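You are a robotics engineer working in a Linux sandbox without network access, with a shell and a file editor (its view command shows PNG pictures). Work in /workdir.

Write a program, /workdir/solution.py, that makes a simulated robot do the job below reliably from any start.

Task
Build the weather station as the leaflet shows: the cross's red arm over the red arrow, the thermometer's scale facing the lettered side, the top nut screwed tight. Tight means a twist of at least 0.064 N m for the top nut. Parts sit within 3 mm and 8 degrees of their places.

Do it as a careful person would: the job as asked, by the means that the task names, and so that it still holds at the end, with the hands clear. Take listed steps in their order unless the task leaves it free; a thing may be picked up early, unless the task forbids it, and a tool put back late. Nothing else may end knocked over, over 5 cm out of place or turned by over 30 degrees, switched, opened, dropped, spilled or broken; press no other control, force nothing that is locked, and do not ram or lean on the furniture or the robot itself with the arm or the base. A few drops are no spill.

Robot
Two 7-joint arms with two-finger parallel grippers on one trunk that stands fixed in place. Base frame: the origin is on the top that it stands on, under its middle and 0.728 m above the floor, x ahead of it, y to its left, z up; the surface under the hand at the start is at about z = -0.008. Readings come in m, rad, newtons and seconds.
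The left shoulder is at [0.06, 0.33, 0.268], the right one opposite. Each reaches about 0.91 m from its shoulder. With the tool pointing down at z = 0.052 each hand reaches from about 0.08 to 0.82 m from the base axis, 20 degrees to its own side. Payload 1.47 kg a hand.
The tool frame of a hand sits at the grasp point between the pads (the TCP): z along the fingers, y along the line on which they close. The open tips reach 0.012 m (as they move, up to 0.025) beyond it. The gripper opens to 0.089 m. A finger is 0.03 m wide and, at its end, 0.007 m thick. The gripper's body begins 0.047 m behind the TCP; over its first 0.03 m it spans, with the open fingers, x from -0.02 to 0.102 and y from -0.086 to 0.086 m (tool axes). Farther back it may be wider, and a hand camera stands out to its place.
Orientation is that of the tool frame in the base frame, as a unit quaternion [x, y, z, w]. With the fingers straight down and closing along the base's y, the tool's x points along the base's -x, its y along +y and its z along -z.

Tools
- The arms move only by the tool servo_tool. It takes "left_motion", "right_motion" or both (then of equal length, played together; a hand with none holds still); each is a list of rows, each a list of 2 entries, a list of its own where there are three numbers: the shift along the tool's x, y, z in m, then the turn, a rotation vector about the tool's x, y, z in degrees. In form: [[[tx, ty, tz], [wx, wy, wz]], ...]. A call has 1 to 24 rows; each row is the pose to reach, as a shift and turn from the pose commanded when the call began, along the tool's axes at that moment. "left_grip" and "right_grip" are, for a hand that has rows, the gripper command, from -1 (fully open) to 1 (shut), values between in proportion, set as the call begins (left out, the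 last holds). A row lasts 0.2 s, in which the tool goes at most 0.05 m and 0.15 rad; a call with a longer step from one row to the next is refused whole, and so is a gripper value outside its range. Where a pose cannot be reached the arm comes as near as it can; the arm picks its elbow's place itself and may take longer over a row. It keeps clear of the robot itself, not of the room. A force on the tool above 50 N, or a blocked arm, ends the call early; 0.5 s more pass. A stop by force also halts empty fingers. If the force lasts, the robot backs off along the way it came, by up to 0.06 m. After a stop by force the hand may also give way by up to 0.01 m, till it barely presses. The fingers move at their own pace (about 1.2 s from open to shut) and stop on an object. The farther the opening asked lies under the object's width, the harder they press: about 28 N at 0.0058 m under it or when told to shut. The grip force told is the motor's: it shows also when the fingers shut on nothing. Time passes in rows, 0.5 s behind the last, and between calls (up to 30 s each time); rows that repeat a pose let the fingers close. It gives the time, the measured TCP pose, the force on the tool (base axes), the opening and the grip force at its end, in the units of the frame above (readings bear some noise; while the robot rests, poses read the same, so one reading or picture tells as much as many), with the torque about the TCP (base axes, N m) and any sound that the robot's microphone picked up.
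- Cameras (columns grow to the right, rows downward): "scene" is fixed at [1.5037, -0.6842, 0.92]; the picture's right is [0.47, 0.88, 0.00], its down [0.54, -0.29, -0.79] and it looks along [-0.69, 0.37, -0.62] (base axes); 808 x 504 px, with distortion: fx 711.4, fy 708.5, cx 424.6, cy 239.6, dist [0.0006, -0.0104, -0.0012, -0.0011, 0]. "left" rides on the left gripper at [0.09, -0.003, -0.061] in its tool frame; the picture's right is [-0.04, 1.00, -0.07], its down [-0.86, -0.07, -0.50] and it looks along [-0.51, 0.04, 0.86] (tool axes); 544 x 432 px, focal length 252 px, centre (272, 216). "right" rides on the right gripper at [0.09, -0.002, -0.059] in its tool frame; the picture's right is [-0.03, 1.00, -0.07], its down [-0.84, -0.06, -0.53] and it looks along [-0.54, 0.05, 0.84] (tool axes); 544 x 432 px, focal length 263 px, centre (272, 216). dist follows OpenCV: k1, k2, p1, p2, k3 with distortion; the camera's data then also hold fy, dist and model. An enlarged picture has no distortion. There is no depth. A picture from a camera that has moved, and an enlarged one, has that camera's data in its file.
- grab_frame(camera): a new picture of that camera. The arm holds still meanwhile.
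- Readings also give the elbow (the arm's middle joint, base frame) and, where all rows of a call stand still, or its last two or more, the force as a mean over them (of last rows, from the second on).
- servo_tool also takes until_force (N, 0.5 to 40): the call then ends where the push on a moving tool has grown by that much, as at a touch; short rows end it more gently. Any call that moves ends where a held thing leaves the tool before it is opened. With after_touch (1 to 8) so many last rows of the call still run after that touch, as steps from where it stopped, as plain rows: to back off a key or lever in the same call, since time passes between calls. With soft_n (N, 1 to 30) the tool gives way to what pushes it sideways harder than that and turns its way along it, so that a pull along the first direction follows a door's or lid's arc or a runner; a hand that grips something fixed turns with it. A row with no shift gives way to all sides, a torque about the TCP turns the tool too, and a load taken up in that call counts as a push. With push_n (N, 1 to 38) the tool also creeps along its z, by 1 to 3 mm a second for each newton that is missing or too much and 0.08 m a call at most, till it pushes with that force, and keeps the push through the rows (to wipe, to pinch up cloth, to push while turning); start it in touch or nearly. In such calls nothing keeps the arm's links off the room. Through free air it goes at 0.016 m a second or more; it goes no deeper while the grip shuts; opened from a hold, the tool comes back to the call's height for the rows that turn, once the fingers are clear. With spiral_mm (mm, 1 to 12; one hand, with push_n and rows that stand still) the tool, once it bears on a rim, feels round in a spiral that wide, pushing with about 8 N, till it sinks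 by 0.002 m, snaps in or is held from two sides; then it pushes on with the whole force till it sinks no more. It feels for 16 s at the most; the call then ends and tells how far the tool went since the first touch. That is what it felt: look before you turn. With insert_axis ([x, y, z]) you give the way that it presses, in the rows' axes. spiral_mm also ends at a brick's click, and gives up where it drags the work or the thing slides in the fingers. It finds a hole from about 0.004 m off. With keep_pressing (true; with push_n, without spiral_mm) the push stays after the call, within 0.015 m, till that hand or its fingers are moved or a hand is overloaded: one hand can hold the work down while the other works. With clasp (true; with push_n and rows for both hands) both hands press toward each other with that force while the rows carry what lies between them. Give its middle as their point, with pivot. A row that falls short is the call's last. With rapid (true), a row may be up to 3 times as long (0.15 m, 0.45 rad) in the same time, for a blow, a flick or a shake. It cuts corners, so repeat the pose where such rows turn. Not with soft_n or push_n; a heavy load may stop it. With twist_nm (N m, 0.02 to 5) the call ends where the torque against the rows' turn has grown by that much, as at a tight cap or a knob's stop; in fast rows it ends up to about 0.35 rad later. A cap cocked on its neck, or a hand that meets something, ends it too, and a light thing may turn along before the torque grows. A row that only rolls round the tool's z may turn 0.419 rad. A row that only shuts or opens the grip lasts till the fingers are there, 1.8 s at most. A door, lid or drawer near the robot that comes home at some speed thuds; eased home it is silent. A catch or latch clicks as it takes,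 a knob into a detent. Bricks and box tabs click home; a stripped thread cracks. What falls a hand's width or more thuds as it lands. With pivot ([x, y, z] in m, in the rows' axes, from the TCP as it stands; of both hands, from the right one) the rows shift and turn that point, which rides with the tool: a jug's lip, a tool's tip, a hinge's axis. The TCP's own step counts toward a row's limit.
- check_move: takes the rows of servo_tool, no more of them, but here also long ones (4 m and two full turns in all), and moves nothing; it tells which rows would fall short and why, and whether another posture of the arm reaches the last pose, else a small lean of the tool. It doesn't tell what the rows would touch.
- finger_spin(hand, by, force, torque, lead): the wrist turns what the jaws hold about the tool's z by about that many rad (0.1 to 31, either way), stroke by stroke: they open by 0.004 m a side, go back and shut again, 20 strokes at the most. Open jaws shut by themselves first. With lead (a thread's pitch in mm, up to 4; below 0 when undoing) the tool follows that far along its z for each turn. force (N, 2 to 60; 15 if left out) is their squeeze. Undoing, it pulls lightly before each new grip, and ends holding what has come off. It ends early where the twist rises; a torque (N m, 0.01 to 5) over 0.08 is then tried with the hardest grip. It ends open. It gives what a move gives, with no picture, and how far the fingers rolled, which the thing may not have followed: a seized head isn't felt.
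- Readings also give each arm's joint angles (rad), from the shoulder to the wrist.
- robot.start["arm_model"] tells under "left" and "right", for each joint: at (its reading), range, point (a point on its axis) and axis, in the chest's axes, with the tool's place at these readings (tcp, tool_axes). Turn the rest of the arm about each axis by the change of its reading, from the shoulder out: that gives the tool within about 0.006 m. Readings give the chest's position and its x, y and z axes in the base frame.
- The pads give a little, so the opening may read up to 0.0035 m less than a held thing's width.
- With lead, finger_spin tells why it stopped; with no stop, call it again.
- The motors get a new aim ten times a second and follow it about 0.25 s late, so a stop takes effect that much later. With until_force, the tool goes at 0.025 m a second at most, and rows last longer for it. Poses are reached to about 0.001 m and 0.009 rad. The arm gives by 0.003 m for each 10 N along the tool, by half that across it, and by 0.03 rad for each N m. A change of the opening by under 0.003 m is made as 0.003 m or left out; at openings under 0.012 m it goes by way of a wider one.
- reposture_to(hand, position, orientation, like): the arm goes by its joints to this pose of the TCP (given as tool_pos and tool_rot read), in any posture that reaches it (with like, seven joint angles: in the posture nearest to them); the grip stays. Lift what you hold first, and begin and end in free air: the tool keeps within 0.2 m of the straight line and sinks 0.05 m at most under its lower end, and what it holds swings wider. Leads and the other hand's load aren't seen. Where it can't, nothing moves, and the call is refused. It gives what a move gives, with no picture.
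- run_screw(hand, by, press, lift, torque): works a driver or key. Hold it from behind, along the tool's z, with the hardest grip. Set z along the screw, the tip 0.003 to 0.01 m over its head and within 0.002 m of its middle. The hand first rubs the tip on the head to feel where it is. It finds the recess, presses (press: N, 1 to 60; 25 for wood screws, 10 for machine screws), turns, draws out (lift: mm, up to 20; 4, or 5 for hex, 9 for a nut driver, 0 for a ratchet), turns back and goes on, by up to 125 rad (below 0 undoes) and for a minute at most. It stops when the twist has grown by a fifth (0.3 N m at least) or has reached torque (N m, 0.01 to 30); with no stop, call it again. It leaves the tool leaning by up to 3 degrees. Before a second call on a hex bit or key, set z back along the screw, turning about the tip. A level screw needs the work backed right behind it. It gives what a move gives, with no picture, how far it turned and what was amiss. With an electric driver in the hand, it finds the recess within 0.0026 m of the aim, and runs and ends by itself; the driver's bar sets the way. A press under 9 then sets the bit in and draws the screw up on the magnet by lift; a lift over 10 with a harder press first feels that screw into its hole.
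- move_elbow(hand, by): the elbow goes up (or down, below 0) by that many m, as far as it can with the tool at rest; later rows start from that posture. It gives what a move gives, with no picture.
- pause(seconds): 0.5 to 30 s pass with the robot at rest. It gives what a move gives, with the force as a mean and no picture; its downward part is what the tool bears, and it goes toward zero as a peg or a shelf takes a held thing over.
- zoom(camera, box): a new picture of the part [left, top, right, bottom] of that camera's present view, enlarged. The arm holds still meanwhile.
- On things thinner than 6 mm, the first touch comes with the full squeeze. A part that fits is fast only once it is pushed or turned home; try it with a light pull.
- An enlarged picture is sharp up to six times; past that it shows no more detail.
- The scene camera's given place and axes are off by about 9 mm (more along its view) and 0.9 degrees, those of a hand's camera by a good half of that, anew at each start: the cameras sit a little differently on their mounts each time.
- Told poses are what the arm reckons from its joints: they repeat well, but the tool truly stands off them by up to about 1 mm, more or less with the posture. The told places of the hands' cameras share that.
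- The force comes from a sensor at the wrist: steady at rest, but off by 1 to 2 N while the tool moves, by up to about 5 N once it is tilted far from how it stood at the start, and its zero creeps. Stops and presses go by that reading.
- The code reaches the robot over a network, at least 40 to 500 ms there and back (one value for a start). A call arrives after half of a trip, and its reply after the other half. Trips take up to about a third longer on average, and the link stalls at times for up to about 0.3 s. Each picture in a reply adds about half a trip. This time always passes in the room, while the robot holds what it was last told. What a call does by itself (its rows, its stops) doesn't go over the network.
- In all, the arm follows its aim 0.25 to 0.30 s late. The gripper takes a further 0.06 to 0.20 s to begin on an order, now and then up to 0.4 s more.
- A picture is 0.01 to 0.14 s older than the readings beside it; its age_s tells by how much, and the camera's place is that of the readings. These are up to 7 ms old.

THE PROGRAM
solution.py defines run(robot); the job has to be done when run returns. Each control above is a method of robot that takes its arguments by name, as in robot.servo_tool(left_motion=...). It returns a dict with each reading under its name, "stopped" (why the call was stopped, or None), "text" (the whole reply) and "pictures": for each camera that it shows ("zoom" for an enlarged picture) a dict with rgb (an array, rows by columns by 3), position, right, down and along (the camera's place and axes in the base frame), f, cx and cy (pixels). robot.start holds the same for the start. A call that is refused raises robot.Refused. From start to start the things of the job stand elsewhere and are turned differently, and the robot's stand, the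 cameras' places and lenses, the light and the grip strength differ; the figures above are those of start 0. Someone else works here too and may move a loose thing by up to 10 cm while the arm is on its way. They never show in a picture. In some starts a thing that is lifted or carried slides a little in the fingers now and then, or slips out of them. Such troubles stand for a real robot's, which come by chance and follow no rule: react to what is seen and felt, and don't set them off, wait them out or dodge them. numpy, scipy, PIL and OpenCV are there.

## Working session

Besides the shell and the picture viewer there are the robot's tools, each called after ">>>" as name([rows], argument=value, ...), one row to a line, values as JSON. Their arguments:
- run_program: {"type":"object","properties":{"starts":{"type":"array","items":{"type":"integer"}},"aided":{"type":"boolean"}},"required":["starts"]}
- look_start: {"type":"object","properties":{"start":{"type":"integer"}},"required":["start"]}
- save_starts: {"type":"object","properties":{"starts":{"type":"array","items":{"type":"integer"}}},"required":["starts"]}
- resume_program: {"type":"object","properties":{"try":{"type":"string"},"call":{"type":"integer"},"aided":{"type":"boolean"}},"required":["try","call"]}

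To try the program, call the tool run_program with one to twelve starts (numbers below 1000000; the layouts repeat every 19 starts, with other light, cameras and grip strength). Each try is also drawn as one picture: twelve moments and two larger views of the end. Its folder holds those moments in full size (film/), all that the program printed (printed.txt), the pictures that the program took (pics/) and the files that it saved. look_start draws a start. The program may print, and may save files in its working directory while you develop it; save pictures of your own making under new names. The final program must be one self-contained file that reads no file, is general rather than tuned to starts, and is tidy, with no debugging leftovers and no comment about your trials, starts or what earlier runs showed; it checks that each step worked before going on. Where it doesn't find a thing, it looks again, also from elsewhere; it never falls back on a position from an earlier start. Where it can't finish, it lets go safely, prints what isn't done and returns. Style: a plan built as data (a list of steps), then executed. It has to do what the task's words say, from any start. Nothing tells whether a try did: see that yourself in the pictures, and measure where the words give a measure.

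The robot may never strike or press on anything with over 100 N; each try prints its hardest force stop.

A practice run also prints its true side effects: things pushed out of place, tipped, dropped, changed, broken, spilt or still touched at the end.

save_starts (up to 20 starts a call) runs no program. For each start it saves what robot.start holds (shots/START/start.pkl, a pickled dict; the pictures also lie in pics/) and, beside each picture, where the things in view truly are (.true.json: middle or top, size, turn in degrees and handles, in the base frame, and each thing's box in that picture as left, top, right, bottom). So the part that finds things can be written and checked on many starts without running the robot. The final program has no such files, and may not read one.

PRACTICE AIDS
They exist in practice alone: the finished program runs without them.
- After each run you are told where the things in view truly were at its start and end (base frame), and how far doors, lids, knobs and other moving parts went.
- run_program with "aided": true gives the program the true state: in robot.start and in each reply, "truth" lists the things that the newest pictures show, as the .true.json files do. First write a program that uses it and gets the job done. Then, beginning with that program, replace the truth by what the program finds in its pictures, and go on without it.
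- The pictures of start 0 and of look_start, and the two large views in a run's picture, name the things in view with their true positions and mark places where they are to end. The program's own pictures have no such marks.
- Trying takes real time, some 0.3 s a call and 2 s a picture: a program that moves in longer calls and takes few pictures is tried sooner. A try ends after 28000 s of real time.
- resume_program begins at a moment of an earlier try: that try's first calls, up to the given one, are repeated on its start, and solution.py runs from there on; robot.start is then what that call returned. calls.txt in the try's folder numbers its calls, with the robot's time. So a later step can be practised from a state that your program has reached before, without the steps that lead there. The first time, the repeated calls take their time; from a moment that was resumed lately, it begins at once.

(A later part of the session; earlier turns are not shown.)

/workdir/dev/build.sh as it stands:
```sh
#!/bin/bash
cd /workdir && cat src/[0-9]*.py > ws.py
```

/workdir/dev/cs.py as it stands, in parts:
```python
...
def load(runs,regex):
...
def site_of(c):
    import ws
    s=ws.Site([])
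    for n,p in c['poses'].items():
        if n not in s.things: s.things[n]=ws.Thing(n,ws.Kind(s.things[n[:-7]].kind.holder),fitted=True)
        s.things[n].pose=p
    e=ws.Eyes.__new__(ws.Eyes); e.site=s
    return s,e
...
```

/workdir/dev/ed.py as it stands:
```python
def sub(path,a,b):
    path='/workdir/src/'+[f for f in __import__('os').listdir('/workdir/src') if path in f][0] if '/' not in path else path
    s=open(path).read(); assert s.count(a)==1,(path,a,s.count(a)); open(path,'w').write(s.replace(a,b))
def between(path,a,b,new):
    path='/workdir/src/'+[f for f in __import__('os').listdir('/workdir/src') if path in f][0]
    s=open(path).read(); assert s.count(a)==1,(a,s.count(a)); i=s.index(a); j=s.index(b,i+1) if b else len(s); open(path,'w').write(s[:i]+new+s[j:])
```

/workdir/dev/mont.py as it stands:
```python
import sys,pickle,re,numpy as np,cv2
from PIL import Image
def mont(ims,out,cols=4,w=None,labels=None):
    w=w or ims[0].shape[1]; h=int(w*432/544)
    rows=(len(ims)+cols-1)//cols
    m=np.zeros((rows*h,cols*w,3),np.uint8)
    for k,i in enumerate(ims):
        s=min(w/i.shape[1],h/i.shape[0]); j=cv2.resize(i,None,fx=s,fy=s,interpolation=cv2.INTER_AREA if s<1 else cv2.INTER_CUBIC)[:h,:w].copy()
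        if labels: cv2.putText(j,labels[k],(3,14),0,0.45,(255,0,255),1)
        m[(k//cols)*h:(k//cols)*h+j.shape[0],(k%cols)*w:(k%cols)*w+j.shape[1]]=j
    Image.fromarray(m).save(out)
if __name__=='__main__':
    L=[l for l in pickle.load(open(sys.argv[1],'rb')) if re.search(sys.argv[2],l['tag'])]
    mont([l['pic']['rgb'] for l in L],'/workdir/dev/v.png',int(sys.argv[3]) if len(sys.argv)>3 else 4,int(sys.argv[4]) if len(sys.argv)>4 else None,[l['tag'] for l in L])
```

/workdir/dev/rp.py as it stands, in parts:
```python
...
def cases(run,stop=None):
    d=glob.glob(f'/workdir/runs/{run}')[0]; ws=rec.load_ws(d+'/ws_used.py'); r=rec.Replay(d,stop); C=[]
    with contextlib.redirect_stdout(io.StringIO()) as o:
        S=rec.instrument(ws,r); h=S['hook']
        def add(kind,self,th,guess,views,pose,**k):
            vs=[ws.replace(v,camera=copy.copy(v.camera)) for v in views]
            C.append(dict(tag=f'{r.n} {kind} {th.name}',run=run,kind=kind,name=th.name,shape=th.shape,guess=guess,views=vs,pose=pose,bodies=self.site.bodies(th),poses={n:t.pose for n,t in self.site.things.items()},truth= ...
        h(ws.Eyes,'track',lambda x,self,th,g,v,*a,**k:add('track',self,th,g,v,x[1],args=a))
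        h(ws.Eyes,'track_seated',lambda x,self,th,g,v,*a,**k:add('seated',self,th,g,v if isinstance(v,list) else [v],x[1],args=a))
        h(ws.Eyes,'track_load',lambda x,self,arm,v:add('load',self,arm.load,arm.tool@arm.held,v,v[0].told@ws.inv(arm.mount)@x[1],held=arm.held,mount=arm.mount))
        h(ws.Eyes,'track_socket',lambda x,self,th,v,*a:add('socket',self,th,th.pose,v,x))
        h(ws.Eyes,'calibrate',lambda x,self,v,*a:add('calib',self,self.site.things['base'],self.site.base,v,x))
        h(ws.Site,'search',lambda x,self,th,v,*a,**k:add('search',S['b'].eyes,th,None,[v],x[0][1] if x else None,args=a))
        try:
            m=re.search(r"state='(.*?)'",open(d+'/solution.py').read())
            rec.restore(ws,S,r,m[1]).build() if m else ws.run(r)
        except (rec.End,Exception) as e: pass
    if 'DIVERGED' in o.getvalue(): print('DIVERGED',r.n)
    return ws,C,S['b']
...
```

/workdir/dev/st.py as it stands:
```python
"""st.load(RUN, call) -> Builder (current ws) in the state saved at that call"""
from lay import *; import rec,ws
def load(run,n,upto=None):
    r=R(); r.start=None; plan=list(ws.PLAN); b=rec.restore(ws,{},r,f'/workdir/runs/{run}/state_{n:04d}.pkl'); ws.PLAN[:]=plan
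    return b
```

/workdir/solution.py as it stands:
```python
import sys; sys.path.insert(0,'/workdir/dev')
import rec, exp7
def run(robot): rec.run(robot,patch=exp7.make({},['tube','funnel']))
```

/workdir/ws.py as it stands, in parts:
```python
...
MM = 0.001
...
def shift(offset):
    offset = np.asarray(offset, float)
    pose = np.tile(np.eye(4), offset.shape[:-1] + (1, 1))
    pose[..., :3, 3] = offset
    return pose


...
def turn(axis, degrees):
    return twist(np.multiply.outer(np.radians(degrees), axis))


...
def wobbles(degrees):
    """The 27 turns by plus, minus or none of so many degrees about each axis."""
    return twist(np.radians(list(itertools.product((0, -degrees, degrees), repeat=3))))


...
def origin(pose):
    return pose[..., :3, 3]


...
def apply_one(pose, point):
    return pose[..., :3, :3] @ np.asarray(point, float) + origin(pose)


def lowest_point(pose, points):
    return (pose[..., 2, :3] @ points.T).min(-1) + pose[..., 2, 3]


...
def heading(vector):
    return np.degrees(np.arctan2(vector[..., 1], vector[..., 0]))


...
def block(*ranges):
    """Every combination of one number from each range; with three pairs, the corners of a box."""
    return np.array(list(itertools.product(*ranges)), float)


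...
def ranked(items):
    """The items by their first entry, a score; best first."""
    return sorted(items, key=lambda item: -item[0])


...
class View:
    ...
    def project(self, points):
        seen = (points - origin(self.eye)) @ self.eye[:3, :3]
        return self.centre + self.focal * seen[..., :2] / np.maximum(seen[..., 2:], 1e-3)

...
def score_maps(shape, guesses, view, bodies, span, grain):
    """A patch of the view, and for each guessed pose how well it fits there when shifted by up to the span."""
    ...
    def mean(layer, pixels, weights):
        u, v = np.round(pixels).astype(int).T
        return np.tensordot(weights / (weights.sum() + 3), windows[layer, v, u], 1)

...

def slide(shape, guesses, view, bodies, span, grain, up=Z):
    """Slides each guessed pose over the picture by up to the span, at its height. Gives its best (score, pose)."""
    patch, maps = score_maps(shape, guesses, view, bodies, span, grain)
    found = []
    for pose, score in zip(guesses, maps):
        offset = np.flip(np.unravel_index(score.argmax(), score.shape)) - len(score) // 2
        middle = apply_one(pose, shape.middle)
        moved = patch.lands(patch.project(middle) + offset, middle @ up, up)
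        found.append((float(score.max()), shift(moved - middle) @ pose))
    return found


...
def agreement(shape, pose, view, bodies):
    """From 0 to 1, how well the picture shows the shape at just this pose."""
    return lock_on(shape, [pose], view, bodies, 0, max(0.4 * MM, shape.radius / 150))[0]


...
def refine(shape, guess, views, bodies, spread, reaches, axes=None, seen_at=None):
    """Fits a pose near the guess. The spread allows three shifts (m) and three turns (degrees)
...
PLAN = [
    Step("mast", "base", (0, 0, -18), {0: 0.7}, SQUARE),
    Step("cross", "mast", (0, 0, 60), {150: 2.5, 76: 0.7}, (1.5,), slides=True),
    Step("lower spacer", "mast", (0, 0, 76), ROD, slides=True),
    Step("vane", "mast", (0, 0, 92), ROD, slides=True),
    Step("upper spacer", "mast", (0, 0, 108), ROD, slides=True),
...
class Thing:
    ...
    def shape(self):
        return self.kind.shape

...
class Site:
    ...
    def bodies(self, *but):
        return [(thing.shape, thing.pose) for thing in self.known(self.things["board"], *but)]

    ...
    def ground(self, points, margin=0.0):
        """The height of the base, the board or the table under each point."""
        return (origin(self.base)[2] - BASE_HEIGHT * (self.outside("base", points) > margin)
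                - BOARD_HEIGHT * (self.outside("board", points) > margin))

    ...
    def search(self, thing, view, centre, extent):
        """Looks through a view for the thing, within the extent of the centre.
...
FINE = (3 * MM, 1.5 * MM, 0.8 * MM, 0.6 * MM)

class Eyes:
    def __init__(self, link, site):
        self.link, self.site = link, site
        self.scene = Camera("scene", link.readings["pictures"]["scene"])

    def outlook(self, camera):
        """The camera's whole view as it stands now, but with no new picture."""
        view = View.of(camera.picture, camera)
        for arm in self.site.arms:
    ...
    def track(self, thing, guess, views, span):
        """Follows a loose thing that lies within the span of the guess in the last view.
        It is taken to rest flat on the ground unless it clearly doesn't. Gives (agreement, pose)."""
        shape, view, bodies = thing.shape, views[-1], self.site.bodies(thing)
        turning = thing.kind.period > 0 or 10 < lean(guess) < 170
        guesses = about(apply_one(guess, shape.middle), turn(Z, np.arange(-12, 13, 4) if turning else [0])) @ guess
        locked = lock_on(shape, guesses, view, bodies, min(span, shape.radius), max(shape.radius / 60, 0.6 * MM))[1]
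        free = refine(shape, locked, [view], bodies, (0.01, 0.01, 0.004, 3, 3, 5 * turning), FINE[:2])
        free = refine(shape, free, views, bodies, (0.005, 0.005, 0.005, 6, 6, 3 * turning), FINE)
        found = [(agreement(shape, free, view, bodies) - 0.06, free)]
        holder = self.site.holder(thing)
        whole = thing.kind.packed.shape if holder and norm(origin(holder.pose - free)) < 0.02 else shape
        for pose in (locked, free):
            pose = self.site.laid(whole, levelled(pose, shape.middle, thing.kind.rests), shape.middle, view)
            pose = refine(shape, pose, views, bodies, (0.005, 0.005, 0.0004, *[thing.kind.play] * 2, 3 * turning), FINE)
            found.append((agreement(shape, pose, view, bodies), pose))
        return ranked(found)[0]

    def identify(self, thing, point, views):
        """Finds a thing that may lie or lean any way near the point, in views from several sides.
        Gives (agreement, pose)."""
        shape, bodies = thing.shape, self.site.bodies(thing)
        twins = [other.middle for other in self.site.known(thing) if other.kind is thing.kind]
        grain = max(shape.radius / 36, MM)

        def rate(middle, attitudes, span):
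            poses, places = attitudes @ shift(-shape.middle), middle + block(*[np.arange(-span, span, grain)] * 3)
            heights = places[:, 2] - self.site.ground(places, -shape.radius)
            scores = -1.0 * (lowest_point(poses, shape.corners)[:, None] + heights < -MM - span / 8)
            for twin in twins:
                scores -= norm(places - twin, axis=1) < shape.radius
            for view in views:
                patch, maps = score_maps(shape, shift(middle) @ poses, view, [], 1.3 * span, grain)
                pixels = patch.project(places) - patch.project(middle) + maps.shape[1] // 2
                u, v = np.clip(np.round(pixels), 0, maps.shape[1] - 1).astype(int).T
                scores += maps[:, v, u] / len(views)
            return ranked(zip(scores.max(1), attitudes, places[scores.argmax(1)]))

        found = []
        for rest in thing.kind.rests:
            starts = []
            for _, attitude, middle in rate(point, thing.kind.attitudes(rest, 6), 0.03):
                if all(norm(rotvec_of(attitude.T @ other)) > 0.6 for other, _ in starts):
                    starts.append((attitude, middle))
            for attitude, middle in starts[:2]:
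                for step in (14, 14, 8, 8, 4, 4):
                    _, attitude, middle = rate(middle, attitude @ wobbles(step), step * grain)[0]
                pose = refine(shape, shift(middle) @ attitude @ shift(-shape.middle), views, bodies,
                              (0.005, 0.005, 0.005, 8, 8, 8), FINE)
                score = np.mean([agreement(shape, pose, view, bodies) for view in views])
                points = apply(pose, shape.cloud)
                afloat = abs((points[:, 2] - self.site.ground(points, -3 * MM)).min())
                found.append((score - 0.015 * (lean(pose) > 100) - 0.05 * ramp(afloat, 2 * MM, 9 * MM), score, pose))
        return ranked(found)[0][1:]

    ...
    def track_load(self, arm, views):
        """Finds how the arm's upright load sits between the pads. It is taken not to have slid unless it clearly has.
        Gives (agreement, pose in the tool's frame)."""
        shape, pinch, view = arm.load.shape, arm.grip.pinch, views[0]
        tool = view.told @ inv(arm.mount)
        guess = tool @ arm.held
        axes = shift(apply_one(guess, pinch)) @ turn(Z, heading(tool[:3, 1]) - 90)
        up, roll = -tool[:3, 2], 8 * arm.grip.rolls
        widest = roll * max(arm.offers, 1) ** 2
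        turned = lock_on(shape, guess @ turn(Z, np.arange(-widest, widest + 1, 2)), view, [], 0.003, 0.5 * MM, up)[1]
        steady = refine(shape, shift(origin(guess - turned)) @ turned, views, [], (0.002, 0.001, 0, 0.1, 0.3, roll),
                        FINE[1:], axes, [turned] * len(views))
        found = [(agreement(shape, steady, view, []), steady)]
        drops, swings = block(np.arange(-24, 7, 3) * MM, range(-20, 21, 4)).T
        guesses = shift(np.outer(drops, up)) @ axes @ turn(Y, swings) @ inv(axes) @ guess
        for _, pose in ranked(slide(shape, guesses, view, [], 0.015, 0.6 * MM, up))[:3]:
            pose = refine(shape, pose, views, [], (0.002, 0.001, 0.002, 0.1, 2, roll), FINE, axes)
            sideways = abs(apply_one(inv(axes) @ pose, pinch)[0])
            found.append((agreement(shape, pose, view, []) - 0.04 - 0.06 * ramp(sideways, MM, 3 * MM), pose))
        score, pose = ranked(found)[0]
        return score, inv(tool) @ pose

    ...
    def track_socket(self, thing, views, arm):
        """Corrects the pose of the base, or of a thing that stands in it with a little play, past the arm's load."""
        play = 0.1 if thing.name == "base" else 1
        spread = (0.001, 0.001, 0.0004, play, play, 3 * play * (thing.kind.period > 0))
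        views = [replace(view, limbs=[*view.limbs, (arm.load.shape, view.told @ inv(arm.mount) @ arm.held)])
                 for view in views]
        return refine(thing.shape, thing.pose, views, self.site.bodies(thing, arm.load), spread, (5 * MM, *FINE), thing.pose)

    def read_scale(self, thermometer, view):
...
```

View /workdir/dev/v.png

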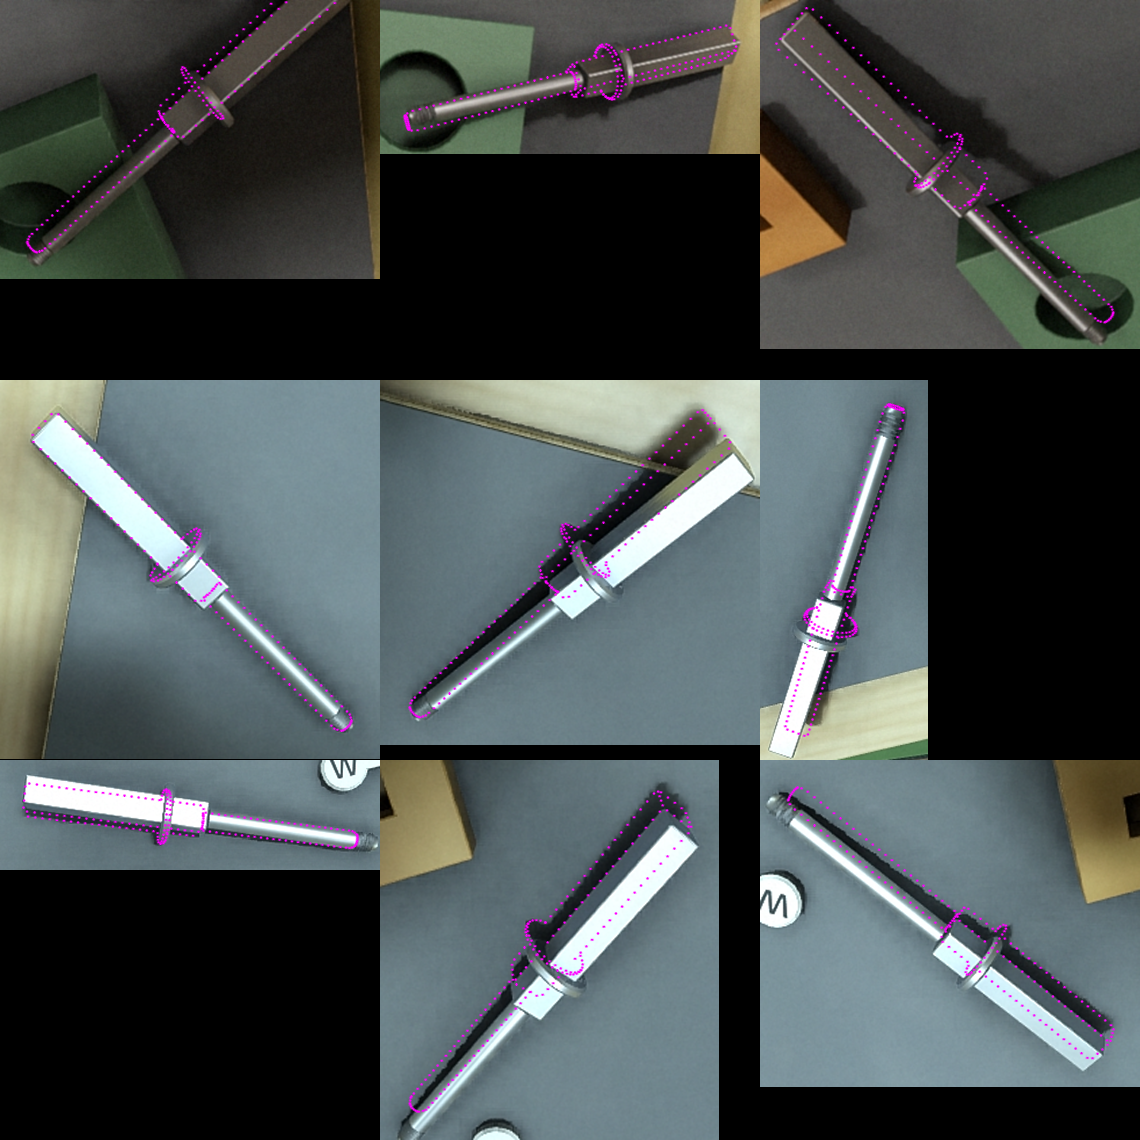

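```bash
cd /workdir && python3 - <<'E'
p='/workdir/dev/rp.py'; s=open(p).read()
s=s.replace("""        try:
            m=re.search(r"state=""","""        m=re.search(r"patch=(exp7.make\\(.*\\))\\)",open(d+'/solution.py').read())
        if m and 'only' not in m[1]:
            import exp7; eval(m[1])(ws,S)
        try:
            m=re.search(r"state=""")
open(p,'w').write(s)
E
dev/py rp.py 029_start402 '^(129|427) load|^(131|429) socket' 2 520 0.012 && echo ok
```

```text
ok
```

View /workdir/dev/v.png

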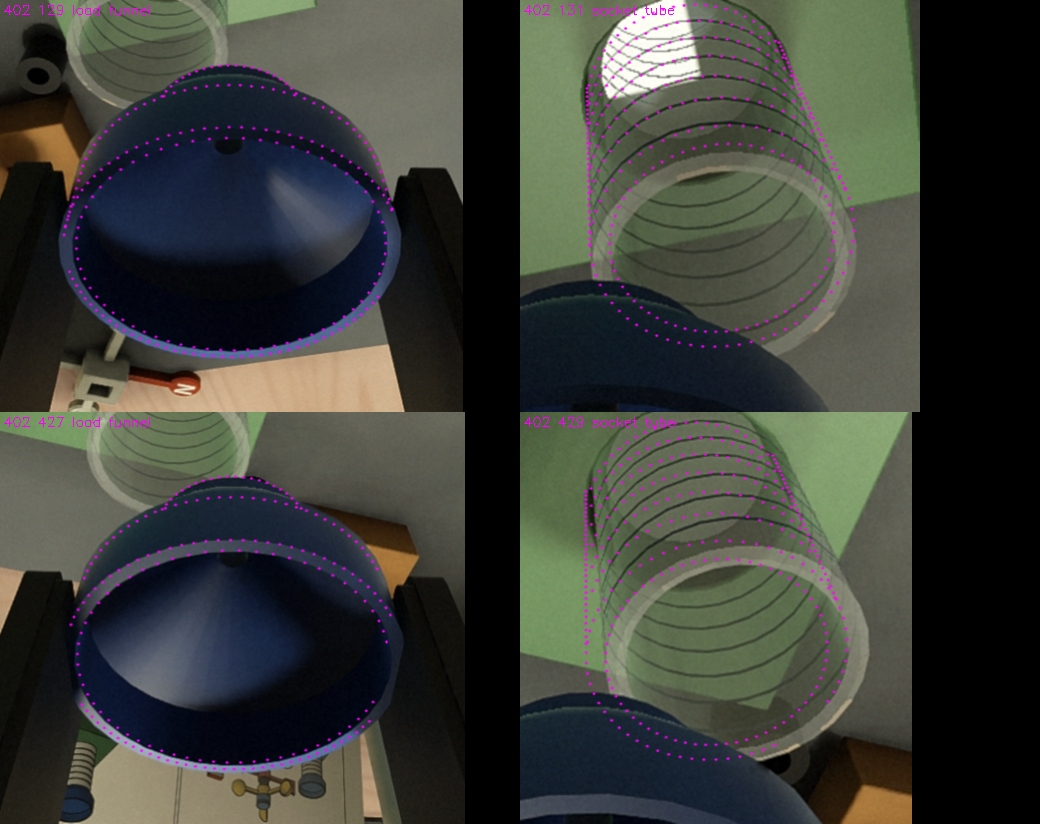

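```bash
cd /workdir && awk '/def track_socket/{f=1} /def read_scale/{f=0} f' src_bak_0104/70_eyes.py; cat dev/cs.py; grep -E "calib" runs/029_start402/out.txt runs/029_start399/out.txt | cut -c1-200; ls runs/*/cases* 2>/dev/null | tr '\n' ' '; ls runs | tr '\n' ' '; df -h /workdir | tail -1
```

```text
    def track_socket(self, thing, views, arm):
        """Corrects the pose of the base, or of a thing that stands in it with a little play, past the arm's load."""
        tilt = 0.1 if thing.name == "base" else 1
        spread = (0.001, 0.001, 0.0004, tilt, tilt, 3 * tilt * (thing.kind.period > 0))
        views = [replace(view, limbs=[*view.limbs, (arm.load.shape, view.told @ inv(arm.mount) @ arm.held)])
                 for view in views]
        bodies = self.site.bodies(thing, arm.load)
        return refine(thing.shape, thing.pose, views, bodies, spread, (5 * MM, *FINE), thing.pose)

    def scale_side(self, thermometer, view):
        """1 if the thermometer's scale is on its -y as believed, -1 if on its +y, 0 if the view doesn't tell."""
        facing = unit(apply_one(inv(thermometer.pose), origin(view.eye)) - THERMOMETER.middle)[1]
        face = apply(thermometer.pose, block(range(-8, 9, 2), [4 * np.sign(facing)], range(35, 76, 4)) * MM)
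        face = face[view.shows(face, self.site.bodies(thermometer))]
        if abs(facing) < 0.25 or len(face) < 40:
            return 0
        u, v = np.round(view.project(face)).astype(int).T
        plain = view.likeness("orange")[v, u].mean()
        return int(np.sign(facing)) * (int(plain > 0.6) - int(plain < 0.25))


"""case store: python cs.py RUN... extracts tracker cases into runs/RUN/cases_*.pkl ; load(runs, regex) gives them for the current ws.py"""
import sys,re,glob,pickle,os; sys.path.insert(0,'/workdir/dev'); sys.path.insert(0,'/workdir')
import numpy as np,cv2
def extract(run):
    import rp
    ws,C,b=rp.cases(run); out=[]; memo={}
    for c in C:
        vs=[]
        for v in c['views']:
            if id(v.rgb) not in memo: memo[id(v.rgb)]=cv2.imencode('.png',v.rgb,[cv2.IMWRITE_PNG_COMPRESSION,1])[1]
            vs.append(dict(png=memo[id(v.rgb)],cam=(v.camera.name,v.camera.correction,v.camera.grey),told=v.told,focal=v.focal,centre=v.centre,
               limbs=[(s.balls if hasattr(s,'balls') else round(2*abs(s.corners[0,1]),3),p) for s,p in v.limbs]))
        out.append({**{k:v for k,v in c.items() if k not in('shape','bodies')},'views':vs})
    for f in glob.glob(f'/workdir/runs/{run}/cases_*.pkl'): os.remove(f)
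    for i in range(0,len(out),60): pickle.dump(out[i:i+60],open(f'/workdir/runs/{run}/cases_{i:03d}.pkl','wb'))
def load(runs,regex):
    import ws
    K={**ws.FIXTURES,**ws.PARTS}; SH={n:k.shape for n,k in K.items()}; SH.update({n+' holder':k.holder for n,k in K.items() if k.holder})
    for f in sorted(g for r in runs.split(',') for g in glob.glob(f'/workdir/runs/{r}/cases_*.pkl')):
        for c in pickle.load(open(f,'rb')):
            if re.search(regex,c['tag']):
                c['views']=[ws.View(cv2.imdecode(v['png'],1),ws.Camera(v['cam'][0],None,*v['cam'][1:]),v['told'],v['focal'],v['centre'],[(ws.gripper_shape(s) if np.ndim(s)==0 else ws.Balls(s),p) for s,p in v['limbs']]) for v in c['views']]
                c['shape']=SH[c['name']]; c['bodies']=[(SH[n],p) for n,p in c['poses'].items() if p is not None and n not in('board',c['name'])] if c['kind']!='load' else []
                c['label']=c['run'].replace('_start','s')+' '+c['tag']
                yield c
def site_of(c):
    import ws
    s=ws.Site([])
    for n,p in c['poses'].items():
        if n not in s.things: s.things[n]=ws.Thing(n,ws.Kind(s.things[n[:-7]].kind.holder),fitted=True)
        s.things[n].pose=p
    e=ws.Eyes.__new__(ws.Eyes); e.site=s
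    return s,e
if __name__=='__main__':
    for r in sys.argv[1:]:
        for d in sorted(glob.glob('/workdir/runs/'+r)): extract(os.path.basename(d))
runs/029_start402/out.txt:[  13 t12 c3] calib scene (-0.3 -3.4 2.7) (-1.2 0.1 -0.4) [74. 71. 66.] (491.9 -23.2 23.6) 
runs/029_start402/out.txt:[  25 t53 c15] calib left (-2.1 1.5 4.3) (0.8 -0.3 0.1) [84. 84. 73.] (493.2 -23.1 36.7) ERR(-0.8 -1.1 1.7) yaw0 tilt0/0
runs/029_start399/out.txt:[  13 t12 c1] calib scene (-0.6 1.3 1.3) (0.3 0.2 -0.5) [107. 119. 113.] (511.1 -106.5 37.1) 
runs/029_start399/out.txt:[  22 t50 c13] calib left (-1.6 -2.5 4.9) (-0.3 -0.2 -0.4) [114. 118. 107.] (511.6 -111.2 28.7) ERR(-0.4 -0.2 -0.3) yaw0 tilt0/0
runs/029_start399/out.txt:[  68 t152 c25] calib right (0.2 -0.1 0.1) (0.0 -0.4 0.3) [109. 117. 108.] (512.2 -112.3 29.0) ERR(0.2 -1.3 0.0) yaw0 tilt0/0
runs/012_start16/cases_000.pkl runs/012_start16/cases_060.pkl runs/012_start3/cases_000.pkl runs/012_start4/cases_000.pkl runs/012_start4/cases_060.pkl runs/014_start0/cases_000.pkl runs/014_start1/cases_000.pkl runs/014_start16/cases_000.pkl runs/014_start16/cases_060.pkl runs/014_start3/cases_000.pkl runs/015_start0/cases_000.pkl runs/015_start1/cases_000.pkl runs/015_start1/cases_060.pkl runs/015_start16/cases_000.pkl runs/015_start16/cases_060.pkl runs/015_start3/cases_000.pkl runs/015_start3/cases_060.pkl runs/016_start1/cases_000.pkl runs/016_start1/cases_060.pkl runs/016_start12/cases_000.pkl runs/016_start12/cases_060.pkl runs/016_start16/cases_000.pkl runs/016_start16/cases_060.pkl runs/016_start9/cases_000.pkl runs/016_start9/cases_060.pkl 002_start15 003_start15 005_start16 006_start16 007_start16 008_start16 009_start16 010_start0 010_start1 010_start2 010_start3 010_start4 010_start5 010_start6 010_start7 010_start8 010_start9 011_start16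 012_start16 012_start3 012_start4 013_start0 013_start16 013_start3 013_start4 014_start0 014_start1 014_start16 014_start3 015_start0 015_start1 015_start16 015_start3 016_start1 016_start12 016_start16 016_start9 017_start16 017_start9 018_start0 018_start12 018_start4 018_start9 019_start10 019_start14 019_start18 019_start4 020_start100 020_start101 020_start102 020_start103 020_start106 020_start108 020_start110 020_start112 020_start113 020_start97 020_start98 020_start99 021_start100 022_start101 022_start110 022_start112 022_start97 023_start2 023_start3 024_start3 024_start5 025_start200 025_start201 025_start208 025_start209 025_start213 025_start218 027_start2 027_start5 028_start399 028_start400 028_start402 029_start399 029_start402 /dev/vda        252G  9.0G   73G  11% /
```

```bash
cd /workdir && python3 - <<'E'
p='/workdir/dev/rp.py'; s=open(p).read()
s=s.replace("lambda x,self,th,v,*a:add('socket',self,th,th.pose,v,x))","lambda x,self,th,v,arm:add('socket',self,th,th.pose,v,x,load=arm.load.name,held=arm.held,mount=arm.mount,tool=arm.tool))")
s=s.replace("        h(ws.Eyes,'calibrate'","""        def done(x,self,arm,step):
            for c in C[::-1]:
                if c['kind']=='track': break
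                if c['kind']=='socket': c['end']=arm.tool
        h(ws.Builder,'insert',done)
        h(ws.Eyes,'calibrate'""")
open(p,'w').write(s)
p='/workdir/dev/cs.py'; s=open(p).read()
s=s.replace("    for c in C:\n        vs=[]","    for c in C:\n        if c['kind'] in('search','calib'): continue\n        vs=[]")
open(p,'w').write(s)
E
export OMP_NUM_THREADS=1 OPENBLAS_NUM_THREADS=1
(dev/py cs.py '029_*' '025_*' '022_*' > /tmp/a.txt 2>&1 &); timeout 570 dev/py cs.py '020_start10*' > /tmp/b.txt 2>&1; cat /tmp/a.txt /tmp/b.txt; ls runs/02*/cases_000.pkl
```

```text
runs/020_start100/cases_000.pkl
runs/020_start101/cases_000.pkl
runs/020_start102/cases_000.pkl
runs/020_start103/cases_000.pkl
runs/020_start106/cases_000.pkl
runs/020_start108/cases_000.pkl
runs/029_start399/cases_000.pkl
```

```bash
cd /workdir && ps aux | grep "cs.py" | head -3; cat > dev/so.py <<'E'
"""so.py RUNS REGEX: socket tracker on cases; residual against where the part finally went in"""
import cs,sys,types,time; from ws import *; import ws
R={}
for c in cs.load(sys.argv[1],'socket.*'+sys.argv[2]):
    if 'end' not in c: continue
    s,e=cs.site_of(c); arm=types.SimpleNamespace(load=s.things[c['load']],held=c['held'],mount=c['mount']); th=s.things[c['name']]; th.pose=c['guess']
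    step=[p for p in PLAN if p.part==c['load']][0]; t0=time.time()
    new=e.track_socket(th,c['views'],arm); pt=np.array([*step.seat[:2],max(step.ledges)])*MM; foot=origin(c['end']@c['held'])
    r=[norm((apply_one(p,pt)-foot)[:2])*1e3 for p in (c['pose'],new)]; R.setdefault(c['load'],[]).append(r+[time.time()-t0])
    if abs(r[0]-r[1])>.6 or r[1]>1.7: print(c['label'],c['load'],np.round(r,1))
for k,v in R.items(): print(k,len(v),np.sqrt(np.mean(np.square(v),0)).round(2))
E
cat > /tmp/e.py <<'E'
from ed import *
sub('vision','''def slide(shape''','''def joint_scores(shape, guesses, views, bodies, offsets, grain):
    """How well each guessed pose fits all the views together when it is moved by each of the offsets."""
    middle, scores = apply_one(guesses[0], shape.middle), []
    for view in views:
        patch, maps = score_maps(shape, guesses, view, bodies, 1.3 * abs(offsets).max(), grain)
        pixels = patch.project(middle + offsets) - patch.project(middle) + maps.shape[1] // 2
        u, v = np.clip(np.round(pixels), 0, maps.shape[1] - 1).astype(int).T
        scores.append(maps[:, v, u])
    return np.mean(scores, axis=0)


def slide(shape''')
between('eyes','        def rate(middle, attitudes, span):','        found = []\n        for rest in thing.kind.rests:','''        def rate(middle, attitudes, span):
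            poses, places = attitudes @ shift(-shape.middle), middle + block(*[np.arange(-span, span, grain)] * 3)
            scores = joint_scores(shape, shift(middle) @ poses, views, [], places - middle, grain)
            heights = places[:, 2] - self.site.ground(places, -shape.radius)
            scores -= lowest_point(poses, shape.corners)[:, None] + heights < -MM - span / 8
            for twin in twins:
                scores -= norm(places - twin, axis=1) < shape.radius
            return ranked(zip(scores.max(1), attitudes, places[scores.argmax(1)]))

''')
sub('eyes','''        return refine(thing.shape, thing.pose, views, self.site.bodies(thing, arm.load), spread, (5 * MM, *FINE), thing.pose)
''','''        shape, bodies = thing.shape, self.site.bodies(thing, arm.load)
        offsets = block(*[np.arange(-6, 6.1, 0.5) * MM] * 2, [0])
        offset = offsets[joint_scores(shape, [thing.pose], views, bodies, offsets, 0.5 * MM).argmax()]
        found = []
        for guess, reaches, doubt in ((thing.pose, (5 * MM, *FINE), 0), (shift(offset) @ thing.pose, FINE[1:], 0.02)):
            pose = refine(shape, guess, views, bodies, spread, reaches, guess)
            found.append((np.mean([agreement(shape, pose, view, bodies) for view in views]) - doubt, pose))
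        return ranked(found)[0][1]
''')
E
dev/py /tmp/e.py && bash dev/build.sh; sleep 420; ls runs/02*/cases_000.pkl | wc -l
```

```text
agent     8837  0.0  0.0   4320  2688 ?        S    16:28   0:00 grep cs.py
11
```

```bash
cd /workdir && cat /tmp/a.txt; ls runs/02*/cases_000.pkl | tr '\n' ' '; dev/py so.py '02*' ''
```

```text
runs/020_start100/cases_000.pkl runs/020_start101/cases_000.pkl runs/020_start102/cases_000.pkl runs/020_start103/cases_000.pkl runs/020_start106/cases_000.pkl runs/020_start108/cases_000.pkl runs/025_start200/cases_000.pkl runs/025_start201/cases_000.pkl runs/025_start208/cases_000.pkl runs/029_start399/cases_000.pkl runs/029_start402/cases_000.pkl 025s201 308 socket tube funnel [2.2 2.2]
029s402 429 socket tube funnel [4.1 1.9]
029s402 479 socket tube funnel [3.9 2.2]
029s402 571 socket tube funnel [2.2 2.2]
mast 3 [0.41 0.41 0.11]
cross 3 [0.73 0.73 0.09]
lower spacer 3 [0.97 0.97 0.08]
vane 3 [0.69 0.69 0.08]
upper spacer 3 [0.42 0.42 0.08]
rotor 3 [0.74 0.74 0.08]
nut 3 [0.59 0.59 0.07]
tube 5 [0.65 0.65 0.12]
funnel 7 [2.45 1.63 0.12]
thermometer 3 [0.71 0.71 0.12]
```

```bash
cd /workdir && cat > /tmp/e.py <<'E'
from ed import *
sub('eyes','''                for step in (14, 14, 8, 8, 4, 4):
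                    _, attitude, middle = rate(middle, attitude @ wobbles(step), step * grain)[0]
''','''                for step in STEPS:
                    _, attitude, middle = rate(middle, attitude @ wobbles(step), max(step, SP) * grain)[0]
''')
sub('eyes','class Eyes:','import os\nSTEPS=eval(os.environ.get("STEPS","14, 14, 8, 8, 4, 4")); SP=float(os.environ.get("SP",4)); GR=float(os.environ.get("GR",36))\nclass Eyes:')
sub('eyes','shape.radius / 36','shape.radius / GR')
E
dev/py /tmp/e.py && bash dev/build.sh; export OMP_NUM_THREADS=1 OPENBLAS_NUM_THREADS=1
for cfg in "3,14,8,8,4,4,2,2 8 36" "3,14,8,8,4,4,2,2 12 60"; do set -- $cfg; echo $cfg; STEPS=$1 SP=$2 GR=$3 dev/py id2.py '023_*,024_*,027_*' mast; done
```

```text
3,14,8,8,4,4,2,2 8 36
023_start3 77mas 40>43 e52 l-4 | 143mas 61>63 e9 l-2 | 180mas 79>69 e5 l4 4s
024_start3 76mas 71>67 e3 l-1 | 127mas 71>78 e1 l2 | 185mas 60>59 e9 l-7 | 247mas 57>55 e12 l-8 | 332mas 76>75 e3 l6 4s
024_start5 77mas 78>79 e3 l1 | 104mas 75>64 e3 l-1 | 153mas 74>73 e2 l2 | 219mas 83>82 e1 l0 | 257mas 75>74 e2 l-0 | 307mas 64>71 e3 l2 | 355mas 76>59 e5 l-5 4s
027_start5 76mas 79>77 e2 l1 | 90mas 47>62 e3 l5 | 110mas 54>70 e3 l2 | 225mas 48>56 e4 l6 | 277mas 52>56 e5 l6 | 366mas 70>59 e4 l5 | 426mas 70>76 e1 l2 | 444mas 45>67 e3 l-0 4s
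3,14,8,8,4,4,2,2 12 60
023_start3 77mas 40>44 e51 l-3 | 143mas 61>78 e2 l0 | 180mas 79>79 e3 l-0 4s
024_start3 76mas 71>72 e4 l1 | 127mas 71>77 e1 l-0 | 185mas 60>75 e1 l1 | 247mas 57>69 e2 l3 | 332mas 76>70 e2 l-0 5s
024_start5 77mas 78>78 e3 l0 | 104mas 75>74 e2 l1 | 153mas 74>75 e1 l-1 | 219mas 83>83 e1 l0 | 257mas 75>73 e2 l2 | 307mas 64>72 e2 l-0 | 355mas 76>76 e1 l-0 5s
027_start5 76mas 79>80 e1 l1 | 90mas 47>78 e2 l-1 | 110mas 54>75 e1 l0 | 225mas 48>78 e1 l-1 | 277mas 52>77 e1 l0 | 366mas 70>78 e2 l-0 | 426mas 70>78 e2 l-0 | 444mas 45>70 e1 l9 5s
```

```bash
cd /workdir && export OMP_NUM_THREADS=1 OPENBLAS_NUM_THREADS=1; ls runs/02*/cases_000.pkl | wc -l; STEPS=3,14,14,8,8,4,4,2,2 SP=14 GR=60 timeout 575 dev/py id2.py '023_*,024_*,027_*' '^(?!mast)'
```

```text
17
023_start2 32tub 91>91 e1 l0 | 66tub 83>83 e1 l0 | 192tub 85>85 e1 l-0 | 257fun 90>90 e1 l1 | 314the 96>96 e1 l-0 9s
023_start3 34tub 89>89 e1 l0 6s
024_start3 33tub 85>86 e1 l1 | 495cro 96>96 e2 l0 | 560low 93>94 e1 l1 | 586low 92>92 e1 l0 | 608low 93>93 e1 l1 | 635low 96>96 e1 l-179 | 695van 90>90 e1 l-1 8s
024_start5 34tub 83>84 e1 l0 6s
027_start2 32tub 91>91 e1 l0 | 76tub 88>88 e2 l1 | 90tub 87>87 e2 l0 | 174fun 93>93 e1 l1 | 235the 90>90 e1 l1 | 251the 92>92 e2 l-0 | 286the 94>94 e1 l0 | 316the 92>92 e1 l0 11s
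```

```bash
cd /workdir && cat > /tmp/e.py <<'E'
from ed import *
sub('eyes','''                for step in STEPS:
                    _, attitude, middle = rate(middle, attitude @ wobbles(step), max(step, SP) * grain)[0]
''','''                for step in (3, 14, 14, 8, 8, 4, 4, 2, 2):
                    _, attitude, middle = rate(middle, attitude @ wobbles(step), 14 * grain)[0]
''')
between('eyes','import os\n','class Eyes:','')
sub('eyes','shape.radius / GR','shape.radius / 60')
sub('eyes','np.arange(-span, span, grain)','np.linspace(-span, span, 29)')
E
dev/py /tmp/e.py && bash dev/build.sh; export OMP_NUM_THREADS=1 OPENBLAS_NUM_THREADS=1; (timeout 560 dev/py id2.py '023_*,024_*,027_*' mast > /tmp/a2.txt &) ; timeout 570 dev/py id2.py '027_start5,025_*' '^(?!mast)' all; cat /tmp/a2.txt
```

```text
025_start200 36tub 88>88 e0 l0 6s
025_start201 33the 86>93 e1 l0 | 41tub 77>77 e1 l0 | 60tub 21>22X | 73nut 96>96 e0 l0 8s
025_start208 34fun 93>93 e1 l1 | 43tub 85>84 e0 l1 | 296fun 94>94 e1 l1 7s
025_start209 29tub 87>87 e1 l1 | 92cro 27>40X | 102cro 35>42X | 121cro 91>91 e1 l-0 | 149cro 93>93 e1 l-0 | 171cro 91>91X | 202cro 41>36X | 212cro 38>59X | 233cro 92>92 e1 l-0 | 259cro 94>94 e1 l-0 | 281cro 54>94X | 300cro 95>95 e1 l0 | 387van 36>92X | 406van 92>92 e0 l0 | 760upp 95>96 e1 l1 | 954rot 12>23X | 974rot 97>97 e25 l0 | 1090tub 89>89 e1 l0 | 1208the 79>94 e1 l0 | 1216the 67>70X | 1225the 63>65X | 1239the 73>92 e0 l1 | 1273the 81>93 e0 l0 | 1281the 68>70X | 1290the 65>63X 12s
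025_start213 31tub 77>77 e2 l0 | 40tub 76>76 e2 l0 | 84tub 29>16X 6s
025_start218 31van 91>91 e2 l2 | 39tub 85>85 e1 l0 12s
023_start3 77mas 40>47 e55 l1 | 143mas 61>77 e2 l0 | 180mas 79>77 e2 l-1 5s
024_start3 76mas 71>76 e3 l1 | 127mas 71>75 e3 l2 | 185mas 60>73 e1 l0 | 247mas 57>68 e3 l4 | 332mas 76>70 e2 l-1 5s
024_start5 77mas 78>78 e3 l0 | 104mas 75>74 e2 l1 | 153mas 74>74 e2 l-1 | 219mas 83>82 e1 l0 | 257mas 75>75 e1 l-0 | 307mas 64>73 e2 l-1 | 355mas 76>76 e1 l-0 5s
027_start5 76mas 79>82 e1 l-0 | 90mas 47>65 e4 l5 | 110mas 54>75 e2 l0 | 225mas 48>77 e1 l-0 | 277mas 52>76 e1 l0 | 366mas 70>74 e2 l1 | 426mas 70>77 e1 l1 | 444mas 45>68 e2 l4 5s
```

```bash
cd /workdir && cat > dev/so.py <<'E'
"""so.py RUNS REGEX: load + socket trackers on cases; residual against where the part finally went in"""
import cs,sys,types,time,re; from ws import *; import ws
R={}
for c in cs.load(sys.argv[1],'socket|load'):
    if c['kind']=='load': L=c; continue
    if 'end' not in c or not re.search(sys.argv[2],c['load']): continue
    s,e=cs.site_of(c); th=s.things[c['name']]; th.pose=c['guess']; ld=s.things[c['load']]
    arm=types.SimpleNamespace(load=ld,held=L['held'],mount=c['mount'],grip=ld.kind.grips[0],offers=1)
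    step=[p for p in PLAN if p.part==c['load']][0]; t0=time.time(); arm.held=e.track_load(arm,L['views'])[1]
    new=e.track_socket(th,c['views'],arm); pt=np.array([*step.seat[:2],max(step.ledges) if step.slides and step.part!='cross' or step.screwed else min(step.ledges)])*MM
    d=[(apply_one(p,pt)-origin(c['end']@h))@turn(Z,heading(c['end'][:3,0]))[:3,:2]*1e3 for p,h in ((c['pose'],c['held']),(new,arm.held))]; r=[norm(x) for x in d]
    R.setdefault(c['load'].split()[-1],[]).append([*r,*d[1]])
    if abs(r[0]-r[1])>.8 or r[1]>2: print(c['label'],c['load'],np.round(d,1).tolist())
for k,v in R.items(): print(k,len(v),np.sqrt(np.mean(np.square(v),0))[:2].round(2),'mean',np.mean(v,0)[2:].round(2))
E
export OMP_NUM_THREADS=1; dev/py so.py '02*' ''; cat > /tmp/e.py <<'E'
from ed import *
sub('eyes','(0.002, 0.001, 0, 0.1, 0.3, roll)','(0.002, 0.001, 0.0004, 0.1, 0.3, roll)')
E
dev/py /tmp/e.py && bash dev/build.sh; echo; dev/py so.py '02*' ''
```

```text
025s201 308 socket tube funnel [[1.9, 1.0], [1.9, 1.0]]
025s209 834 socket mast rotor [[-9.9, -9.6], [-9.9, -9.6]]
025s209 885 socket mast rotor [[-1.9, -2.6], [-12.9, -9.4]]
025s218 145 socket mast vane [[1.6, -1.4], [1.6, -1.4]]
029s402 429 socket tube funnel [[1.9, 3.6], [1.8, 0.6]]
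029s402 479 socket tube funnel [[2.0, 3.3], [2.1, 0.5]]
029s402 571 socket tube funnel [[2.1, 0.6], [2.1, 0.6]]
mast 6 [0.47 0.47] mean [-0.1  -0.12]
cross 6 [0.35 0.35] mean [0.05 0.  ]
spacer 12 [0.8 0.8] mean [-0.32  0.03]
vane 6 [1.02 1.02] mean [ 0.11 -0.01]
rotor 9 [4.76 7.06] mean [-3.03 -2.23]
nut 6 [0.56 0.56] mean [-0.01 -0.1 ]
tube 8 [0.56 0.56] mean [-0.26 -0.13]
funnel 10 [2.08 1.4 ] mean [0.69 0.05]
thermometer 6 [0.84 0.84] mean [ 0.59 -0.11]

025s209 834 socket mast rotor [[-9.9, -9.6], [-9.9, -9.6]]
025s209 885 socket mast rotor [[-1.9, -2.6], [-12.9, -9.4]]
025s213 265 socket mast rotor [[0.1, -0.7], [-1.7, -0.3]]
029s402 429 socket tube funnel [[1.9, 3.6], [1.1, 0.6]]
029s402 479 socket tube funnel [[2.0, 3.3], [1.5, 0.6]]
mast 6 [0.47 0.59] mean [-0.19 -0.11]
cross 6 [0.35 0.46] mean [-0.18  0.03]
spacer 12 [0.8  0.85] mean [-0.45  0.02]
vane 6 [1.02 0.8 ] mean [-0.29  0.01]
rotor 9 [4.76 7.07] mean [-3.16 -2.23]
nut 6 [0.56 0.55] mean [ 0.04 -0.08]
tube 8 [0.56 0.57] mean [-0.26 -0.13]
funnel 10 [2.08 1.03] mean [0.47 0.06]
thermometer 6 [0.84 0.88] mean [ 0.67 -0.1 ]
```

```bash
cd /workdir && cat > /tmp/e.py <<'E'
from ed import *
sub('eyes','(0.002, 0.001, 0.0004, 0.1, 0.3, roll)','(0.002, 0.001, 0.0002, 0.1, 0.3, roll)')
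E
dev/py /tmp/e.py && bash dev/build.sh; echo; OMP_NUM_THREADS=1 dev/py so.py '02*' ''; awk '/step rotor/{f=1} /step nut/{f=0} f' runs/025_start209/out.txt | grep -v swivel | cut -c1-200 | head -50
```

```text
025s209 834 socket mast rotor [[-9.9, -9.6], [-9.9, -9.6]]
025s209 885 socket mast rotor [[-1.9, -2.6], [-12.9, -9.4]]
029s402 429 socket tube funnel [[1.9, 3.6], [1.7, 0.6]]
029s402 479 socket tube funnel [[2.0, 3.3], [1.9, 0.5]]
mast 6 [0.47 0.61] mean [-0.22 -0.11]
cross 6 [0.35 0.38] mean [-0.05  0.01]
spacer 12 [0.8 0.8] mean [-0.38  0.02]
vane 6 [1.02 0.89] mean [-0.  0.]
rotor 9 [4.76 7.07] mean [-3.08 -2.24]
nut 6 [0.56 0.51] mean [ 0.02 -0.09]
tube 8 [0.56 0.57] mean [-0.26 -0.13]
funnel 10 [2.08 1.29] mean [0.65 0.05]
thermometer 6 [0.84 0.83] mean [ 0.6  -0.11]
[ 795 t1646 c254] === step rotor
[ 795 t1646 c255] plan rotor None
[ 797 t1649 c255] track rotor 0.97 (-0.6 1.2 -0.0) (-0.0 -0.1 -0.0) ERR(-0.2 0.8 -0.4) yaw0 tilt0/0
[ 797 t1649 c255] plan rotor None
[ 797 t1649 c256] plan rotor ('right', 2, [11.62, 0.79, 0.03, 4.49, 1.55, -19.97], 0.032, 't20 c21')
[ 800 t1657 c256] track rotor 0.98 (-0.8 0.2 0.2) (-0.0 0.0 -0.0) ERR(-1.0 1.0 -0.2) yaw0 tilt0/0
[ 802 t1660 c257] track rotor 0.98 (-0.0 -0.1 0.3) (-0.1 -0.0 -0.1) ERR(-1.0 1.0 0.0) yaw0 tilt0/0
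[ 811 t1684 c257] letgo rotor l0 t20 ERR(1.1 -1.4 -0.1) yaw-0 tilt0/0
[ 812 t1686 c257] plan rotor ('left', 0, [-70.35, 0.65, 0.03, -109.72, 0.18, -0.2], 0.042, 't0 c5')
[ 822 t1711 c258] track rotor 0.97 (-2.2 2.7 -0.1) (0.1 0.2 0.4) ERR(-0.3 -0.8 0.2) yaw1 tilt0/0
[ 824 t1714 c259] track rotor 0.97 (-0.0 -0.2 0.1) (-0.0 0.0 0.0) ERR(-0.3 -1.0 0.3) yaw1 tilt0/0
[ 830 t1728 c260] base 0.96 (0.0 0.0 0.0) (-0.0 -0.0 0.0) ERR(-0.7 -0.3 -0.1) yaw1 tilt0/0
[ 832 t1728 c260] load rotor 0.91 (-1.0 -0.4 0.0) (-0.1 0.7 -7.1) ERR(-0.1 -1.8 0.7) yaw1 tilt0/2 w 0.0224 25.1
[ 834 t1731 c260] socket mast (0.0 0.0 -0.2) (0.0 0.2 0.1) ERR(-0.8 -0.8 -0.3) yaw2 tilt0/0
Trouble: the rotor did not go home
      touches (-0.4 0.6 3.1) (-0.4 -0.7 3.1) (1.5 0.2 3.3) (0.3 0.2 3.0) (0.9 -1.5 3.2) (-2.0 -0.3 2.2) (0.7 1.4 3.1) (-1.1 1.6 2.9) (-0.1 -0.5 3.0) (-1.5 -2.6 2.8) (-0.5 -1.9 3.0) (1.8 -0.7 3.3) (-2.
[ 879 t1798 c261] === step rotor
[ 881 t1799 c261] base 0.97 (0.0 0.0 0.0) (-0.0 -0.0 0.0) ERR(-0.7 -0.3 -0.1) yaw1 tilt0/0
[ 883 t1799 c262] load rotor 0.91 (1.7 0.2 0.5) (0.0 5.7 -0.7) ERR(-0.3 -1.5 1.6) yaw0 tilt5/5 w 0.022 25.8
[ 885 t1803 c262] socket mast (-6.2 -9.3 -0.1) (0.0 -0.2 1.0) ERR(-7.6 -10.2 -0.3) yaw3 tilt1/0
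      touches (0.1 0.4 1.4) (-0.2 -0.3 1.5) (1.4 -1.6 1.4) (1.0 0.7 1.4) (-1.2 0.5 1.3) (-0.2 -1.3 1.3) (-0.4 2.0 1.6) (1.1 -0.8 1.5) (-1.6 -0.9 1.4) (2.0 0.3 1.7) (1.3 1.8 1.3) (-1.6 1.7 1.5) (-1.1 -
[ 942 t1887 c262] letgo rotor l1 t7 ERR(17.1 -1.8 37.6) yaw38 tilt1/69
[ 944 t1889 c262] seated rotor 0.05 (7.7 18.7 0.1) (0.9 -0.3 -11.6) ERR(68.8 135.3 133.9) yaw31 tilt1/0
Trouble: the rotor does not seem to sit in its place
[ 944 t1889 c262] === step rotor
[ 954 t1916 c272] identify rotor 0.12 (498.1 -105.4 147.9) (54.7 -32.9 -9.6) l57 ERR(104.4 90.1 131.8) yaw17 tilt57/0
[ 967 t1935 c273] search rotor scene ['0.96 (443.9 -238.7 0.6) l0', '0.63 (478.7 -200.5 0.6) l0']
[ 974 t1956 c281] identify rotor 0.97 (454.6 -229.3 14.4) (0.1 0.3 0.3) l0 ERR(1.7 -0.3 -0.0) yaw-0 tilt0/0
[ 974 t1956 c281] plan rotor ('right', 0, [14.22, 0.41, 0.03, 27.58, 0.36, 0.19], 0.042, 't0 c4')
[ 977 t1970 c281] track rotor 0.97 (-0.3 -0.5 -0.2) (-0.4 -0.3 -0.1) ERR(1.3 -0.7 -0.2) yaw-0 tilt0/0
[ 979 t1973 c282] track rotor 0.96 (-0.1 0.2 0.2) (-0.1 -0.0 0.1) ERR(1.2 -0.5 0.0) yaw-0 tilt0/0
[ 985 t1984 c282] base 0.96 (0.0 0.0 0.0) (0.0 0.0 0.0) ERR(-0.1 -0.1 -0.6) yaw0 tilt0/0
[ 987 t1984 c283] load rotor 0.95 (-1.2 -0.7 -0.0) (0.0 -0.1 3.0) ERR(-0.3 -0.5 0.1) yaw0 tilt0/1 w 0.0228 26.8
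[ 989 t1987 c283] socket mast (-0.4 0.9 0.8) (0.2 0.3 -1.1) ERR(-0.4 0.1 0.1) yaw0 tilt0/0
      touches (0.8 -0.1 -8.8) (-0.6 -0.3 -8.8) (0.3 -0.0 -26.3)
[1001 t2011 c283] letgo rotor l0 t0 ERR(0.6 -0.5 -0.2) yaw0 tilt0/0
[1003 t2013 c283] seated rotor 0.96 (0.7 0.5 0.1) (-0.3 0.5 -0.8) ERR(1.2 -0.2 0.2) yaw-1 tilt0/0
The rotor is in its place.
```

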